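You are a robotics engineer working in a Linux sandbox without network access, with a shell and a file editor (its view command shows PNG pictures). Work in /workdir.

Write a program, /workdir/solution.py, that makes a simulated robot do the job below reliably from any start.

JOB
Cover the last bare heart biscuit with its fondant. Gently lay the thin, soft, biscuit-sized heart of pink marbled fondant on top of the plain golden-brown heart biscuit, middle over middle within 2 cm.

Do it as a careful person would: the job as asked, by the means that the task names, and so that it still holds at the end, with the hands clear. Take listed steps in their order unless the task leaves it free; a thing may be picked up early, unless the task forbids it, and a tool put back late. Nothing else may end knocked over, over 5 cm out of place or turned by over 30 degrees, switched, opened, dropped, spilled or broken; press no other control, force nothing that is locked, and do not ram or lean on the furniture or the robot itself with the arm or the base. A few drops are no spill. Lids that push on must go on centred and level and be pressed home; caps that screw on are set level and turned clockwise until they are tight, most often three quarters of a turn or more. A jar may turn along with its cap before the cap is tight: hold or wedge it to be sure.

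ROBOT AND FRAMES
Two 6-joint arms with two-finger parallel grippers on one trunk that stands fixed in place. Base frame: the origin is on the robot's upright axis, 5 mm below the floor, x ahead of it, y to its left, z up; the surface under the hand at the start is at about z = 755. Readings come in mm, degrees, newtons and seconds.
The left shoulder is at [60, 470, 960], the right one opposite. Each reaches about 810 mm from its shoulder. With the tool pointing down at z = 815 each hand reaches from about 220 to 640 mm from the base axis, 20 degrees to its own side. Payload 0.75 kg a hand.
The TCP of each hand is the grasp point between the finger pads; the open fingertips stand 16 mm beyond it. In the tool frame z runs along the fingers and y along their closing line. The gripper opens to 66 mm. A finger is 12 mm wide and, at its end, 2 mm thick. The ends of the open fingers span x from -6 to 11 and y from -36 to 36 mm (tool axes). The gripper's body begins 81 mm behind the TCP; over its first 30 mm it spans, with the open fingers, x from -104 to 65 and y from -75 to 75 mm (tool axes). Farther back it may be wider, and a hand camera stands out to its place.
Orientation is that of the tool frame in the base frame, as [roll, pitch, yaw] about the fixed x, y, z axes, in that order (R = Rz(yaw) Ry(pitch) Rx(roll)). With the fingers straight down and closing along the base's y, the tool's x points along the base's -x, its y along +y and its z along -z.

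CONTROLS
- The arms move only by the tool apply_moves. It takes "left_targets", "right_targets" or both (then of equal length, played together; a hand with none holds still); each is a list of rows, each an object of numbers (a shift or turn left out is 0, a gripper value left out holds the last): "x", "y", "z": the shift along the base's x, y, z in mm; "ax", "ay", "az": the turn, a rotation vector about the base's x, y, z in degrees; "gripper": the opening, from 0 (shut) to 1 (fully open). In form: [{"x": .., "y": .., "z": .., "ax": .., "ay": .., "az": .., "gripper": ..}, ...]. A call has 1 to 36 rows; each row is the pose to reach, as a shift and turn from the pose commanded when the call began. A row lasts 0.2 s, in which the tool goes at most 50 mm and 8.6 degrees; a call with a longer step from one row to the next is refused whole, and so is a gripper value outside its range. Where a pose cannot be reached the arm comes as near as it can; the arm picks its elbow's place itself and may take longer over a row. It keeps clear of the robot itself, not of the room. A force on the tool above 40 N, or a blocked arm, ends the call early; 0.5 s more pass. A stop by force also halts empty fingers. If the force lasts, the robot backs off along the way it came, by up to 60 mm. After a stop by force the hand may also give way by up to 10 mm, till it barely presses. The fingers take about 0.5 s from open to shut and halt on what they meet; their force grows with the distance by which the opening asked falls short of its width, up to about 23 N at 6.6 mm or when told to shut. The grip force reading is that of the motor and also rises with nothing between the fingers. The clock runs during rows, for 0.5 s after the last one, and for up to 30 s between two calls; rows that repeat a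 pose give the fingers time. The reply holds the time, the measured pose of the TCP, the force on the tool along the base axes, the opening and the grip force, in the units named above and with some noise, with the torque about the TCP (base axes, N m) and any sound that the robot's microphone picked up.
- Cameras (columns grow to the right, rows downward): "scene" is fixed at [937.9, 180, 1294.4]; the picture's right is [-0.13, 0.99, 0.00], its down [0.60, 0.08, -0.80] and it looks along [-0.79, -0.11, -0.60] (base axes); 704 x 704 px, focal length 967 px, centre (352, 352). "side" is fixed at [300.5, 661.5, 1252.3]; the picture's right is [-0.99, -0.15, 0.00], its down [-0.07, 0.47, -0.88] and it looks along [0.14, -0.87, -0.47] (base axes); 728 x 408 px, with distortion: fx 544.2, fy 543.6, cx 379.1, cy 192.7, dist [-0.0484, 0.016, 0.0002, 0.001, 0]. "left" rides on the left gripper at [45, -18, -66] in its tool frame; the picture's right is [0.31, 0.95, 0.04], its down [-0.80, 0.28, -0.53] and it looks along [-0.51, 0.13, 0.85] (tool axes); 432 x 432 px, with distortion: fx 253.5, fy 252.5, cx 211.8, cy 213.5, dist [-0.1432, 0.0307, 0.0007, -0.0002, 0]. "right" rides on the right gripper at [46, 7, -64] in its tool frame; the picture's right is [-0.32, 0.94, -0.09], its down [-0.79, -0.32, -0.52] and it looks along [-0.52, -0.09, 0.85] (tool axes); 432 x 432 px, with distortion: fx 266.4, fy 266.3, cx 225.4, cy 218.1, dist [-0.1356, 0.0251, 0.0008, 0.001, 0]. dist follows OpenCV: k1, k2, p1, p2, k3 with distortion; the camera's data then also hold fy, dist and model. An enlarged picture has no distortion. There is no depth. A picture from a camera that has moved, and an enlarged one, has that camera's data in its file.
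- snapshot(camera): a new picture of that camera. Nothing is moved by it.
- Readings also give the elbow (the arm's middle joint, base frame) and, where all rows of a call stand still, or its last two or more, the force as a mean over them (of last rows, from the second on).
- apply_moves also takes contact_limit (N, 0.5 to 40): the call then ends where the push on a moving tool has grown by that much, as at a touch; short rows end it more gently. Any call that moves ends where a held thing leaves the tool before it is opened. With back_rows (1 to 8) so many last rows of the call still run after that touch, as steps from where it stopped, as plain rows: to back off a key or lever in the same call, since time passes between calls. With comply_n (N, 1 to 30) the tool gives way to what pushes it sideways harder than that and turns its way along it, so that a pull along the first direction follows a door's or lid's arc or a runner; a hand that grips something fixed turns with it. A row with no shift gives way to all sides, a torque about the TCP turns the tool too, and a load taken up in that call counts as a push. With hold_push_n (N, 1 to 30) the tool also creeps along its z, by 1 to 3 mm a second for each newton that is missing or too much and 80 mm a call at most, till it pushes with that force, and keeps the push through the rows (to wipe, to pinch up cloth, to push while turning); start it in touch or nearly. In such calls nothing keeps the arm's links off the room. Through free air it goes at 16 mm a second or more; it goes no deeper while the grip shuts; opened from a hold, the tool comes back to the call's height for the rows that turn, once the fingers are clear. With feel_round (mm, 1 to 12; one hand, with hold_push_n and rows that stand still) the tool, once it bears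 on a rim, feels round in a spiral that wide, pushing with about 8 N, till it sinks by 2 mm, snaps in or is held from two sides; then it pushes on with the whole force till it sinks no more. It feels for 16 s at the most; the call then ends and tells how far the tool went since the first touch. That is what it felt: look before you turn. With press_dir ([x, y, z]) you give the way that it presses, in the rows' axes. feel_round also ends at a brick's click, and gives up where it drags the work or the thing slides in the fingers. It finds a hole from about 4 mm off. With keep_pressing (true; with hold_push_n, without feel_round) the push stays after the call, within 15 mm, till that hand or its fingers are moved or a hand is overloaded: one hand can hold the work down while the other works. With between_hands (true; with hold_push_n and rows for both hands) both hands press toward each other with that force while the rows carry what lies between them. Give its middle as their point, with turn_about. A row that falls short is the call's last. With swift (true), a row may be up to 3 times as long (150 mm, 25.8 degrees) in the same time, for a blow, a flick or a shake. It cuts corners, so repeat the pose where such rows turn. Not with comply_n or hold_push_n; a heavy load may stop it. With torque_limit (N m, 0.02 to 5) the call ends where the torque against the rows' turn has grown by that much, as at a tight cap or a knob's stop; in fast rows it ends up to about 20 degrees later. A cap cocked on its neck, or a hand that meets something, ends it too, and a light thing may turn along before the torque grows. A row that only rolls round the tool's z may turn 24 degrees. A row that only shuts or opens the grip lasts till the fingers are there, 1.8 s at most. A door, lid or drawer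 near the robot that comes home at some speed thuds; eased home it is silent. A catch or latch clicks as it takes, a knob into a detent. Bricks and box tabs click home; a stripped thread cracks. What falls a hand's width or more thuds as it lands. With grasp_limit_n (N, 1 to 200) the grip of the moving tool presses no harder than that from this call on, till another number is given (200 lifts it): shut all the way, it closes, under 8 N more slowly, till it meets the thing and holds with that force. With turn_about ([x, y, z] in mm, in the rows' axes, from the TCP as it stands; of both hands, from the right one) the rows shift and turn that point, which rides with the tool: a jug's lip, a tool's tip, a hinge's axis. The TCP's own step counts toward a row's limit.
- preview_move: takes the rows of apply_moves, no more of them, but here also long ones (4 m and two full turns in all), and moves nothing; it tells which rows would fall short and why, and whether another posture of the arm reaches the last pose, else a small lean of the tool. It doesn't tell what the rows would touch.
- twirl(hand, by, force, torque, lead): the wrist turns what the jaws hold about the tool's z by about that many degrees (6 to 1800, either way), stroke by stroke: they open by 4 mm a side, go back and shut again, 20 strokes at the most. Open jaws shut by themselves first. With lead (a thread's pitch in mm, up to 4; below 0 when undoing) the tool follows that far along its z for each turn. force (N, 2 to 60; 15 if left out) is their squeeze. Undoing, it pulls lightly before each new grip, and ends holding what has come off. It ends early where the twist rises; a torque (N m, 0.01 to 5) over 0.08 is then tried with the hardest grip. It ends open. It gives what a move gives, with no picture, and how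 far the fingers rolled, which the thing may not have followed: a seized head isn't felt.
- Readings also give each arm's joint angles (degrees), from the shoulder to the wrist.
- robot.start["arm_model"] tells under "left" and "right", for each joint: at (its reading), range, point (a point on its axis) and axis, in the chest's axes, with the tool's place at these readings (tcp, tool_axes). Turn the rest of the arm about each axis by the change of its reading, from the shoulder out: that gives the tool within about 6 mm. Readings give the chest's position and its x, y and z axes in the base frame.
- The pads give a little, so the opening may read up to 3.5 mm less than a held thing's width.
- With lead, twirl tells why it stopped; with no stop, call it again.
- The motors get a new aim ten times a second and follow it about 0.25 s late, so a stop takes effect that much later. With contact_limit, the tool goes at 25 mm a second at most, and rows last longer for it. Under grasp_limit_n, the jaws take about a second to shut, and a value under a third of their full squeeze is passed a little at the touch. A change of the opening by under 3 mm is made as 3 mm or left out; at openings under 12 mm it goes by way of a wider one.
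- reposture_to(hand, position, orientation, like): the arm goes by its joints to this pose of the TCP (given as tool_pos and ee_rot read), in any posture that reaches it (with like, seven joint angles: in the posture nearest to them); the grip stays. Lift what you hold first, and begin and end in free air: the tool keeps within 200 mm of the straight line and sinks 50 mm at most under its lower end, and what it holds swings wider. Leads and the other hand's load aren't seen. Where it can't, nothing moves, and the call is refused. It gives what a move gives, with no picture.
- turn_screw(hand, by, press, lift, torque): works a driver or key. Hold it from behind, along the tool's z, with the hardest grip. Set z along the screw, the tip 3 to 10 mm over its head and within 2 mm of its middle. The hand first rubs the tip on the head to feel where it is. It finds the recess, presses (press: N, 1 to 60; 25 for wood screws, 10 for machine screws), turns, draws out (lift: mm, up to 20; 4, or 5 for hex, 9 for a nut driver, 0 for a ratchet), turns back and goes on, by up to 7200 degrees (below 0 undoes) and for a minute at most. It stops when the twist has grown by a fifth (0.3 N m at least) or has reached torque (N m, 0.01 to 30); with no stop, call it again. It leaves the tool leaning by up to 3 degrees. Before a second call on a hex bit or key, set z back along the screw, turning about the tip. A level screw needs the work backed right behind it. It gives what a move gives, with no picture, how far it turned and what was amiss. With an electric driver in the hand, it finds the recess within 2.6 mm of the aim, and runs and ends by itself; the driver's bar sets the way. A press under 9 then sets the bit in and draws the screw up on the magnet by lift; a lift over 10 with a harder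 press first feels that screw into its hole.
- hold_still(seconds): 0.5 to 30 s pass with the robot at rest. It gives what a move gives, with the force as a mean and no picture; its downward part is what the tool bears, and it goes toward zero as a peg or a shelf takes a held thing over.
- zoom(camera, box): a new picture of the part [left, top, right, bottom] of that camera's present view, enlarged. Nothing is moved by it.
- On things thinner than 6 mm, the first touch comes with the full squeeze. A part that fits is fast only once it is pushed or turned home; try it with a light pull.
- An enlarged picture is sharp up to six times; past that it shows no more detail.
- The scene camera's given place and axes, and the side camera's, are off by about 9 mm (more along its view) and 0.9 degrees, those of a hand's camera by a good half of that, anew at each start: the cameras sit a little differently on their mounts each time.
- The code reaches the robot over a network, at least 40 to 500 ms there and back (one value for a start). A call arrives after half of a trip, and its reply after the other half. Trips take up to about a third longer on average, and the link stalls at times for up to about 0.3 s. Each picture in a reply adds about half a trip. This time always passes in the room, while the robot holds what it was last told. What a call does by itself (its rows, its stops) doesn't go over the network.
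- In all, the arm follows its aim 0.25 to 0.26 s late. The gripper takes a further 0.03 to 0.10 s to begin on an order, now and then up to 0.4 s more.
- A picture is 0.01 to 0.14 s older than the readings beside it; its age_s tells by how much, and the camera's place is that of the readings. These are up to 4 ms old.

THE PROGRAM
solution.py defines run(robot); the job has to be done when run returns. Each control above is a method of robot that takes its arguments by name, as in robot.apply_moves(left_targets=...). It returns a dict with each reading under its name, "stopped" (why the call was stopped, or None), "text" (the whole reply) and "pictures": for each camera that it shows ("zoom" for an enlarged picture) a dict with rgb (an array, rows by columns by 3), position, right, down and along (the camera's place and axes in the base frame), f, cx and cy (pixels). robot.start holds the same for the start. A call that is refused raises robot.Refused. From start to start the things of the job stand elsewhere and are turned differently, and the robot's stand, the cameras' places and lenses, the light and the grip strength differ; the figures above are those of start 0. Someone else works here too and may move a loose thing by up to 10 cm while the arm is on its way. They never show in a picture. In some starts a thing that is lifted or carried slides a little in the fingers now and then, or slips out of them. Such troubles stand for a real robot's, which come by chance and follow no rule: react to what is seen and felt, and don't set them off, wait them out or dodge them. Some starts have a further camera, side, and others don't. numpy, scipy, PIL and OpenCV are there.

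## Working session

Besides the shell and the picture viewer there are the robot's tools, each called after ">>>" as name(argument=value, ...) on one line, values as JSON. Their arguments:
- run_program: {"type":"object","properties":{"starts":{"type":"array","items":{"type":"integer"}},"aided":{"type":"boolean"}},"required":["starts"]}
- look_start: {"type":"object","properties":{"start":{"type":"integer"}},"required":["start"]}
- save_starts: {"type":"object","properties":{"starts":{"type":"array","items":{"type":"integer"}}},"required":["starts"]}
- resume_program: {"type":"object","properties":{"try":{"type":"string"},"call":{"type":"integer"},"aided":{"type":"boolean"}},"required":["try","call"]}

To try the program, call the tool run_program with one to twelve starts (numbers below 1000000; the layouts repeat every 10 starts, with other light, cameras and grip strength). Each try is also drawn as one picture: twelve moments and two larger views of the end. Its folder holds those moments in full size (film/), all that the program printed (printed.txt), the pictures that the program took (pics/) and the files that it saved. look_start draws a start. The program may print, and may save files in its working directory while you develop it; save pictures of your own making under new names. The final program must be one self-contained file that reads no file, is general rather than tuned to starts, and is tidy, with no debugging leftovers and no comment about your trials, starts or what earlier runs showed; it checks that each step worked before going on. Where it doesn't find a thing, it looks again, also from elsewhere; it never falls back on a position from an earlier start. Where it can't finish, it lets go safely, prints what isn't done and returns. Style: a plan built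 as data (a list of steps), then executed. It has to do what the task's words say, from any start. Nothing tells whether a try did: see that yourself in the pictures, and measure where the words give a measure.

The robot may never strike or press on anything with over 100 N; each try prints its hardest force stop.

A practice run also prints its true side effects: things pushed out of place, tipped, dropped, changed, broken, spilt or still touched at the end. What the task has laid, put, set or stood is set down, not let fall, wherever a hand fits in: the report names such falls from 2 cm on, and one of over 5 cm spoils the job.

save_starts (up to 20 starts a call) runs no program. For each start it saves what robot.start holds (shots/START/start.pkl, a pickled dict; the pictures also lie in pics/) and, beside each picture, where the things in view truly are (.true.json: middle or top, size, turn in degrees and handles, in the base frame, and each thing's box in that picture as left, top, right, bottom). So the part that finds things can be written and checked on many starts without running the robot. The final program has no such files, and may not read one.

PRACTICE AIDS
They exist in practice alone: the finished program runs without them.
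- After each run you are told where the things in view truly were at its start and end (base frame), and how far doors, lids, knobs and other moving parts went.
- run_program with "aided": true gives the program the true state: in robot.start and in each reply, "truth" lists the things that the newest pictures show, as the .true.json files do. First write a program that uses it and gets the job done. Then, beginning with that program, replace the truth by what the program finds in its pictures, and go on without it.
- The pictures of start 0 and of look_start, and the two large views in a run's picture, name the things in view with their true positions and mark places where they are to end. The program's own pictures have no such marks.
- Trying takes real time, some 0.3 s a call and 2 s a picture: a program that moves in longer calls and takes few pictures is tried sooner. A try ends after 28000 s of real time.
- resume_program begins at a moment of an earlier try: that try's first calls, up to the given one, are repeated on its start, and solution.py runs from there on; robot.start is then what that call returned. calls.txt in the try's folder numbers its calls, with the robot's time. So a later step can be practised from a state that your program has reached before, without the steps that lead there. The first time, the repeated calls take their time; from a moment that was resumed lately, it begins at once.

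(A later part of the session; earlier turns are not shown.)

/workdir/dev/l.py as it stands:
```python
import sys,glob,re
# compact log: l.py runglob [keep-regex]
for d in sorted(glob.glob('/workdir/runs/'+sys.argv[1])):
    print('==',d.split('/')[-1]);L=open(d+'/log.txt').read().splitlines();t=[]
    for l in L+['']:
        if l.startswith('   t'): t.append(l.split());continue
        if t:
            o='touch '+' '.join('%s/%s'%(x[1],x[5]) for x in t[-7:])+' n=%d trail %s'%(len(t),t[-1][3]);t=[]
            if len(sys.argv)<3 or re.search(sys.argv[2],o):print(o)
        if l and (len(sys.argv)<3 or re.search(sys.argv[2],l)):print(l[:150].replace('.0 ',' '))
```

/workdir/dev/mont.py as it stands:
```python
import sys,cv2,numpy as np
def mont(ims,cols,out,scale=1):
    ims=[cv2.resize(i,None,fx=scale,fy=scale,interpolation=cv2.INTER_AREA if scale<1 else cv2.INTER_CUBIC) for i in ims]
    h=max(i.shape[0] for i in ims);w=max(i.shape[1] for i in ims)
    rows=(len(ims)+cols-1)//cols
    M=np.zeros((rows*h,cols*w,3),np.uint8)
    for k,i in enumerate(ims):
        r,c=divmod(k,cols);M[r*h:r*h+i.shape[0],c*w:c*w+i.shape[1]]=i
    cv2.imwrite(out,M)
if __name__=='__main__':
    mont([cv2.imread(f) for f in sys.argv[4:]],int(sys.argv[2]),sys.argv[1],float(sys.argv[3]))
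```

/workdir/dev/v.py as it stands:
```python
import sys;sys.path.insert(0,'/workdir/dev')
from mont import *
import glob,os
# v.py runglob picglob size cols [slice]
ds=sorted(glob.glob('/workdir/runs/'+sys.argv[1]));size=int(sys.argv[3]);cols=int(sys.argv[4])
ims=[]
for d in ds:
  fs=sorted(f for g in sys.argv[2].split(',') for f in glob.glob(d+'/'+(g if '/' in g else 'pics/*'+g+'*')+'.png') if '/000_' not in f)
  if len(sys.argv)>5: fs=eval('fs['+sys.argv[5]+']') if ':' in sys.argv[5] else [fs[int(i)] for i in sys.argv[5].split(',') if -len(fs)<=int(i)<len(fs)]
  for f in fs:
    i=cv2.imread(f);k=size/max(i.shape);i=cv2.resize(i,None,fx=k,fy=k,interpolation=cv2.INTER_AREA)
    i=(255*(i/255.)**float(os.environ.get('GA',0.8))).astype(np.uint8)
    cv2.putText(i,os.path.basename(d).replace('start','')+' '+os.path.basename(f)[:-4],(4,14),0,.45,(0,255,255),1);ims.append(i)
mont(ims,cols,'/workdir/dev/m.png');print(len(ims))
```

```bash
cd /workdir && python3 dev/v.py '013_*' zoom 230 7 0,1,-1; python3 dev/l.py '013_*' 'pinched|SPY (lif|rol)|RESULT|roll |>>|STOP|touch' | cut -c1-140
```

```text
21
== 013_start1
touch 2.2/7.2 2.1/6.2 1.6/7.7 1.2/8.2 1.2/7.3 1.0/8.1 0.8/9.0 n=13 trail 6.8
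pinched 9 [-5 2.1 0.0] 4.1 lean 35.3 twist 135.8
SPY lifted TRUE ((571 3 750.0) 756 748.0)(503 31 761.0) tip [585.1 8.1 795.3]
>> sight the biscuit: the fondant isn't in the fingers
>> not done
== 013_start11
touch 4.5/6.8 3.8/7.2 3.9/6.4 3.8/6.1 2.8/7.7 2.3/9.1 2.4/9.2 n=9 trail 6.4
pinched 36 [-5.6 2.4 0.0] 6.2 lean 39.3 twist 136.0
SPY lifted TRUE ((578 -6 794.0) 813 775.0)(503 31 761.0) tip [585.4 0.9 798.3]
roll 30 lean 12 left -0.10 [2.1 3.4 36.7]
SPY rolled TRUE ((511 37 783.0) 798 767.0)(503 31 761.0) tip [516.7 42.6 794.5]
STOP stopped in row 3 (left hand): the force on the tool passed i [1 -2.7 0.9]
STOP stopped in row 3 (left hand): the force on the tool passed i [-1.1 0.7 0.9]
touch 5.9/5.2 5.7/6.4 5.7/5.9 5.5/6.2 5.3/7.0 4.9/7.5 n=6 trail 4.6
STOP stopped in row 4 (left hand): the force on the tool passed i [11.3 0.7 -39.3]
RESULT miss 9.4 [-1.5 -9.3 2.5] shift [-5.2 1.5 0.0] -0.00 yaw -38.2 agree 0.61 area 2516.8
>> done
== 013_start14
touch 1.1/6.2 0.4/5.2 0.4/6.1 0.2/8.3 0.3/7.3 0.4/6.8 0.2/6.8 n=9 trail 7.3
pinched 66 [0.5 -1.5 0.0] 5.8 lean 34.8 twist 135.8
SPY lifted TRUE ((581 11 760.0) 771 755.0)(500 38 769.0) tip [580.9 9.7 806.0]
>> sight the biscuit: the fondant isn't in the fingers
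>> not done
== 013_start17
touch -7.0/5.4 -7.1/5.4 -7.1/4.6 -7.6/6.2 -8.3/6.8 -8.2/6.7 -8.7/8.9 n=15 trail 6.2
pinched 0.00 [-2.2 1.4 0.0] 6.2 lean 30.6 twist 80.8
SPY lifted TRUE ((582 -36 795.0) 819 771.0)(491 -16 766.0) tip [581 -43 808.1]
STOP stopped in row 4 (right hand): the force on the tool passed  [136.3 -86.5 5.6]
>> sight the biscuit: the fondant isn't in the fingers
>> not done
== 013_start4
touch 3.0/5.2 3.5/5.3 2.3/6.1 2.3/5.9 1.4/7.0 0.9/7.0 0.8/7.6 n=12 trail 6.8
pinched 63 [-5 -0.5 0.0] 3.1 lean 35.4 twist 136.2
SPY lifted TRUE ((585 2 803.0) 815 789.0)(500 38 769.0) tip [587.7 0.8 814.0]
roll -57 lean 10 left 0.06 [-1.1 -4.3 39.7]
SPY rolled TRUE ((498 33 796.0) 811 789.0)(500 38 769.0) tip [501.6 33.9 808.2]
touch 7.7/5.1 6.9/5.4 6.2/5.5 5.8/5.9 5.2/6.6 4.9/6.7 4.5/7.4 n=7 trail 3.4
RESULT miss 3.9 [1 3.7 2.5] shift [0 0 0.0] 0.00 yaw -59.8 agree 0.44 area 2544.2
>> done
== 013_start6
touch 1.5/5.4 1.7/5.3 1.6/5.0 1.3/6.6 0.6/6.9 0.5/6.5 0.1/7.1 n=9 trail 6.2
pinched 48 [-1.8 -1.1 0.0] 3.4 lean 42 twist 133.0
SPY lifted TRUE ((582 -19 767.0) 775 764.0)(448 -19 777.0) tip [598.6 -13.6 826.7]
>> sight the biscuit: the fondant isn't in the fingers
>> not done
== 013_start7
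touch 2.3/5.0 2.2/5.5 1.7/6.6 1.4/6.7 0.9/7.9 0.7/7.4 0.3/9.1 n=7 trail 4.6
pinched 9 [-1.1 1.5 0.0] 3.1 lean 34.7 twist 70.6
SPY lifted TRUE ((588 -33 805.0) 816 795.0)(491 -16 766.0) tip [592 -36.2 806.7]
roll -124.9 lean 8 left -0.35 [11.8 4.2 34.9]
SPY rolled TRUE ((445 21 797.0) 821 779.0)(425 15 766.0) tip [444.3 17.1 799.9]
touch 3.6/5.5 3.4/5.6 2.6/6.0 1.7/6.0 1.2/6.1 1.0/6.7 0.6/7.0 n=11 trail 3.6
RESULT miss 4.2 [3.7 -1.9 2.5] shift [1.5 -7.5 0.0] 0.02 yaw 129.9 agree 0.42 area 2367.5
>> done
```

View /workdir/dev/m.png

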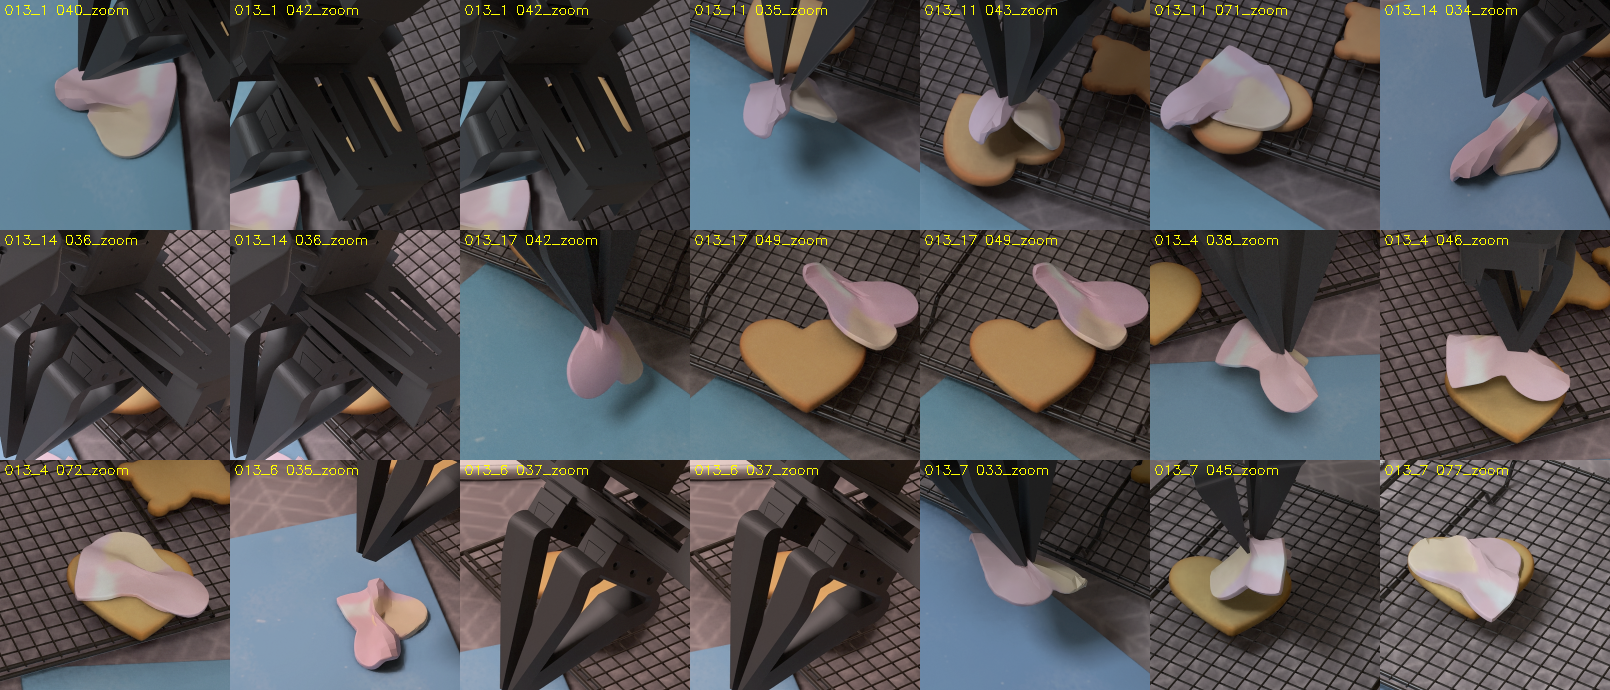

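```bash
cd /workdir && python3 dev/v.py '011_*' zoom 250 5 0,1,2,3,-1; python3 dev/l.py '01[01]_*' 'pinched|RESULT|roll |>>' | cut -c1-130
```

```text
20
== 010_start18
>> pinch the fondant: a move was stopped: stopped in row 5 (left hand): the force on the tool passed its limit at 40 N (the readin
>> pinch the fondant: a move was stopped: stopped in row 6 (left hand): the force on the tool passed its limit at 40 N (the readin
pinched -3 [2.5 -0.9 0.0] 0.50 lean 15.9 twist 133.4
roll 84 lean 0.00 left -0.18 [8.9 -1.7 39.2]
RESULT miss 7.6 [4.6 -6.1 2.5] shift [-1.5 -0.8 0.0] 0.00 yaw -5.6 agree 0.82 area 2577.8
>> done
== 010_start4
pinched 3 [-3.7 1.6 0.0] 0.00 lean 35.2 twist 135.5
>> lift the fondant: the fondant isn't in the fingers
pinched -6 [0.7 0.6 0.0] 0.00 lean 31.9 twist 138.7
roll -123 lean 10 left -0.01 [4.2 -10.8 36.9]
RESULT miss 10.8 [-4.2 -9.9 2.5] shift [-0.8 0 0.0] 0.01 yaw 137.5 agree 0.58 area 2707.5
>> done
== 010_start5
pinched 15 [-3.6 -2.7 0.0] 0.00 lean 37.1 twist 67.3
>> sight the biscuit: the biscuit wasn't found
>> choose a hand: neither hand reaches both hearts
>> sight the fondant: the fondant is out of this hand's reach
>> choose a hand: neither hand reaches both hearts
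>> choose a hand: neither hand reaches both hearts
>> choose a hand: neither hand reaches both hearts
>> choose a hand: neither hand reaches both hearts
>> choose a hand: neither hand reaches both hearts
>> choose a hand: neither hand reaches both hearts
>> choose a hand: neither hand reaches both hearts
>> not done
== 010_start7
pinched -6 [-4.3 -1.7 0.0] 0.00 lean 33.3 twist 70.9
>> lift the fondant: the fondant isn't in the fingers
pinched -3 [-4.5 -2 0.0] 0.00 lean 33 twist 67.2
>> lift the fondant: the fondant isn't in the fingers
pinched 0.00 [-1.8 -1.5 0.0] 0.00 lean 36.6 twist 5.7
>> lift the fondant: the fondant isn't in the fingers
pinched 0.00 [-0.4 -2.5 0.0] 0.40 lean 35 twist 5.6
>> lift the fondant: the fondant isn't in the fingers
pinched 3 [3.4 -1.1 0.0] 0.00 lean 34.6 twist -5.4
roll 154.1 lean 12 left 0.06 [5.2 10.7 37.6]
RESULT miss 19 [-18.8 2.8 2.5] shift [-1.5 -2.2 0.0] 0.00 yaw -57.3 agree 0.57 area 2956.5
>> inspect the result: the fondant isn't middle over middle on the biscuit
pinched -18 [0.8 -0.9 0.0] 0.00 lean 9.9 twist 147.9
>> sight the biscuit: the fondant isn't in the fingers
pinched 0 [-3.4 -2.4 0.0] 0.00 lean 10.9 twist 142.0
roll -62.9 lean 14 left 0.48 [7.7 -0.7 40.4]
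RESULT miss 8.9 [-8.7 -1.7 2.5] shift [0.8 -1.5 0.0] 0.00 yaw -15.9 agree 0.34 area 2718.5
>> done
== 011_start18
pinched -90 [0.1 -0.7 0.0] 0.00 lean 15.3 twist 133.3
roll -6 lean 0.00 left 0.08 [-0.5 -2.6 37.5]
RESULT miss 2.4 [2.2 -0.9 2.5] shift [-0.8 -2.2 0.0] 0.00 yaw 95.5 agree 0.88 area 2745.5
>> done
== 011_start4
pinched 15 [0.8 -0.2 0.0] 0.00 lean 34.5 twist 135.8
roll -106 lean 10 left -0.19 [1.9 -13.5 36.9]
RESULT miss 5.4 [-4.9 2.1 2.5] shift [0.8 -0.8 0.0] 0.00 yaw -3.6 agree 0.53 area 2581.8
>> done
== 011_start5
pinched 18 [-5.5 -1.9 0.0] 0.00 lean 37.1 twist 67.1
roll -105 lean 38 left -69.3 [10 1.4 37.5]
RESULT miss 11.2 [6 9.5 2.5] shift [-0.8 0.8 0.0] 0.00 yaw -55.2 agree 0.56 area 2541.0
>> done
== 011_start7
pinched -75 [-2.4 4.3 0.0] 0.00 lean 32.8 twist 70.3
roll 152.1 lean 12 left 0.45 [7.1 13.7 29.6]
>> lay the fondant: the biscuit has moved
>> sight the biscuit: the biscuit wasn't found
pinched 0.00 [-0.2 3.1 0.0] 0.20 lean 10.9 twist -27.4
roll 47 lean 8 left 0.47 [5 2.4 36.0]
RESULT miss 8.3 [-8.2 -0.6 2.5] shift [2.2 1.5 0.0] 0.00 yaw -123.2 agree 0.36 area 2123.5
>> done
```

View /workdir/dev/m.png

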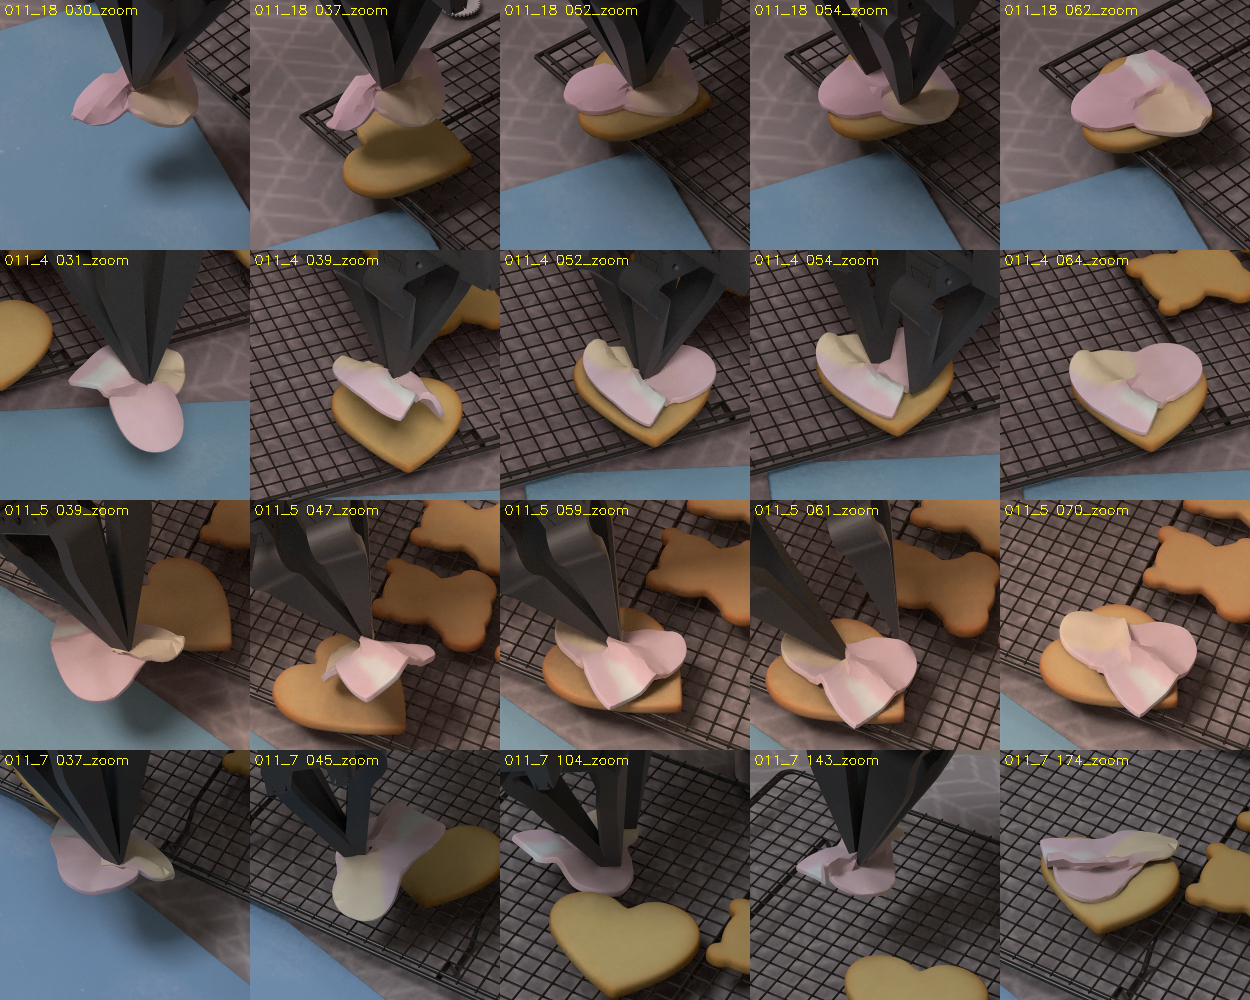

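```bash
cd /workdir && grep -h "stopped" runs/*/printed.txt | cut -c1-420 | head -3; grep -n "" runs/013_start11/moves.txt | sed -n '22,30p;36,42p' | cut -c1-170;  grep -n "" runs/013_start17/moves.txt | tail -4 | cut -c1-170; python3 dev/l.py '013_start17' '^F|touch'
```

```text
{'position': array([ 937.9,  180. , 1294.4]), 'right': array([-0.1326,  0.9912,  0.    ]), 'down': array([ 0.5976,  0.08  , -0.7978]), 'along': array([-0.7907, -0.1058, -0.6029]), 'f': 5197.3, 'cx': 935.1, 'cy': -1182.3, 'age_s': 0.054} (704, 704, 3) ['stopped', 'text', '5.37 times; it has an f, cx and cy of its own', 'truth', 'pictures']
chest axes: [[1.0, 0.0, 0.0], [0.0, 1.0, 0.0], [0.0, 0.0, 1.0]] ['stopped', 'text', 'clock', 'left_tool_pos', 'left_ee_rot', 'left_force', 'left_moment', 'left_width', 'left_gripper_force', 'left_joint angles', 'left_elbow', 'right_tool_pos', 'right_ee_rot', 'right_force', 'right_moment', 'right_width', 'right_gripper_force', 'right_joint angles', 'right_elbow', "left joints allow a turn about the tool's z of", 'ches
shift t 7.3 p [552.9, 62.0, 792.6] [179.8, 24.7, 140.1] F [-6.1, 4.1, -1.3] w 30.0 0.0 q [39.6, 54.3, 0.0, 57.8, -0.1, 43.3, -0.2] STOP stopped in row 4 (left hand): the force on the tool changed by as much as was asked; the commanded pose now lies on the row's line, as far along as the tool got []
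22:l line_up 13 [513.8 41.0 794.8] F [-21.6 19.6 0.9] 29.2 q [61.2 37.4 -0.1 70.0] lag [1.4 -3.0 -1.0 1.0] -+-+++ 6.5
23:l line_up 7 [516.7 42.6 794.5] F [-25.8 23.0 1.3] 34.6 q [62.1 35.6 0.1 71.3] lag [0.6 -1.3 -1.2 -0.3] -+-+++ 6.5
24:l lay 5 [515.5 25.0 790.0] F [-25.4 26.1 0.3] 36.4 q [66.6 27.6 -0.4 73.9] lag [0.5 -1.3 -1.5 -0.3] ++--+- 6.5
25:l lay 3 [513.9 29.3 789.2] F [-26.5 25.7 0.7] 36.9 q [63.5 34.1 -0.1 70.1] lag [0.0 0.0 0.0 0.0] 000000 6.5
26:l lay 3 [512.6 31.2 786.1] F [19.3 -19.6 -1.7] 27.6 q [63.3 34.9 -0.1 69.8] lag [-1.7 0.8 -0.3 -0.3] --+--- 6.5
27:l descend 3 [511.8 33.4 769.5] F [3.9 -4.9 4.2] 7.5 q [64.8 35.1 -0.4 69.0] lag [-0.5 1.5 -0.1 -0.5] -++--- 6.5
28:l descend 3 [511.8 32.8 770.2] F [26.2 -25.8 -4.3] 37.0 q [64.2 36.2 -0.3 67.9] lag [0.0 0.0 0.0 0.0] 000000 6.5
29:l descend 3 [512.8 31.8 767.3] F [2.4 -2.6 4.5] 5.7 q [64.4 36.5 -0.3 67.1] lag [1.2 -0.3 0.1 0.1] 0+00-+ 6.5
30:l descend 3 [512.6 32.0 766.2] F [-14.4 13.5 5.2] 20.4 q [64.4 36.6 -0.2 67.0] lag [1.3 -0.4 -0.0 0.1] 0+00-+ 6.5
36:l release 5 [518.5 32.0 766.7] F [-25.3 22.5 6.7] 34.5 q [66.0 33.4 0.4 68.4] lag [1.7 -0.7 -0.3 0.3] -+-+++ 34.6
37:l release 6 [518.3 34.6 775.9] F [-2.8 2.0 -7.8] 8.5 q [66.6 30.3 0.3 72.1] lag [-2.8 1.3 -0.2 -0.9] ---+++ 34.6
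38:l inspect 8 [514.3 35.8 789.2] F [-21.9 21.7 1.7] 30.9 q [63.3 34.3 0.2 71.1] lag [0.0 0.0 0.0 0.0] 000000 34.6
39:l inspect 10 [505.0 37.5 816.5] F [27.7 -25.5 -4.2] 37.9 q [59.5 36.4 0.0 73.6] lag [-2.5 0.6 -0.1 0.8] +-+-+- 34.6
40:l rise 6 [505.2 36.3 841.7] F [-2.0 2.1 -8.1] 8.6 q [60.0 30.5 -0.1 79.3] lag [-3.8 2.3 -0.0 -0.9] +---+- 34.6
41:l rise 8 [504.7 38.4 902.0] F [23.7 -22.1 2.2] 32.5 q [44.4 50.5 -0.6 64.8] lag [-2.9 1.6 0.6 -0.4] +-+--- 34.6
26:r lift 7 [573.8 -47.9 758.3] F [4.4 5.4 -9.4] 11.7 q [67.1 36.7 -23.8 56.7] lag [-0.7 -4.6 0.2 2.7] --+++- 5.9
27:r lift 10 [581.0 -43.0 808.1] F [-0.1 -0.8 -8.7] 8.7 q [64.0 33.9 -23.1 60.3] lag [-1.3 -3.4 -0.2 1.6] ---++- 5.9
28:r sight_biscuit 25 [577.0 -38.5 808.4] F [-6.7 -7.6 -0.9] 10.2 q [63.4 35.1 -23.1 59.4] lag [0.0 0.0 0.0 0.0] 000000 5.9
29:r sight_biscuit 40 [441.8 46.0 801.1] F [-20.0 -27.7 1.0] 34.2 q [59.7 40.0 1.2 63.0] lag [0.6 0.7 -1.0 -0.9] ++-++- 5.7
== 013_start17
F [577.8 -47.9 758.5] -179.4 0.92 1.00 2505.2
F [575.9 -43.6 760.6] -179.9 0.92 1.00 2738.8
F [576.4 -43.4 760.9] 179.9 0.97 1.00 2653.0
touch -7.0/5.4 -7.1/5.4 -7.1/4.6 -7.6/6.2 -8.3/6.8 -8.2/6.7 -8.7/8.9 n=15 trail 6.2
```

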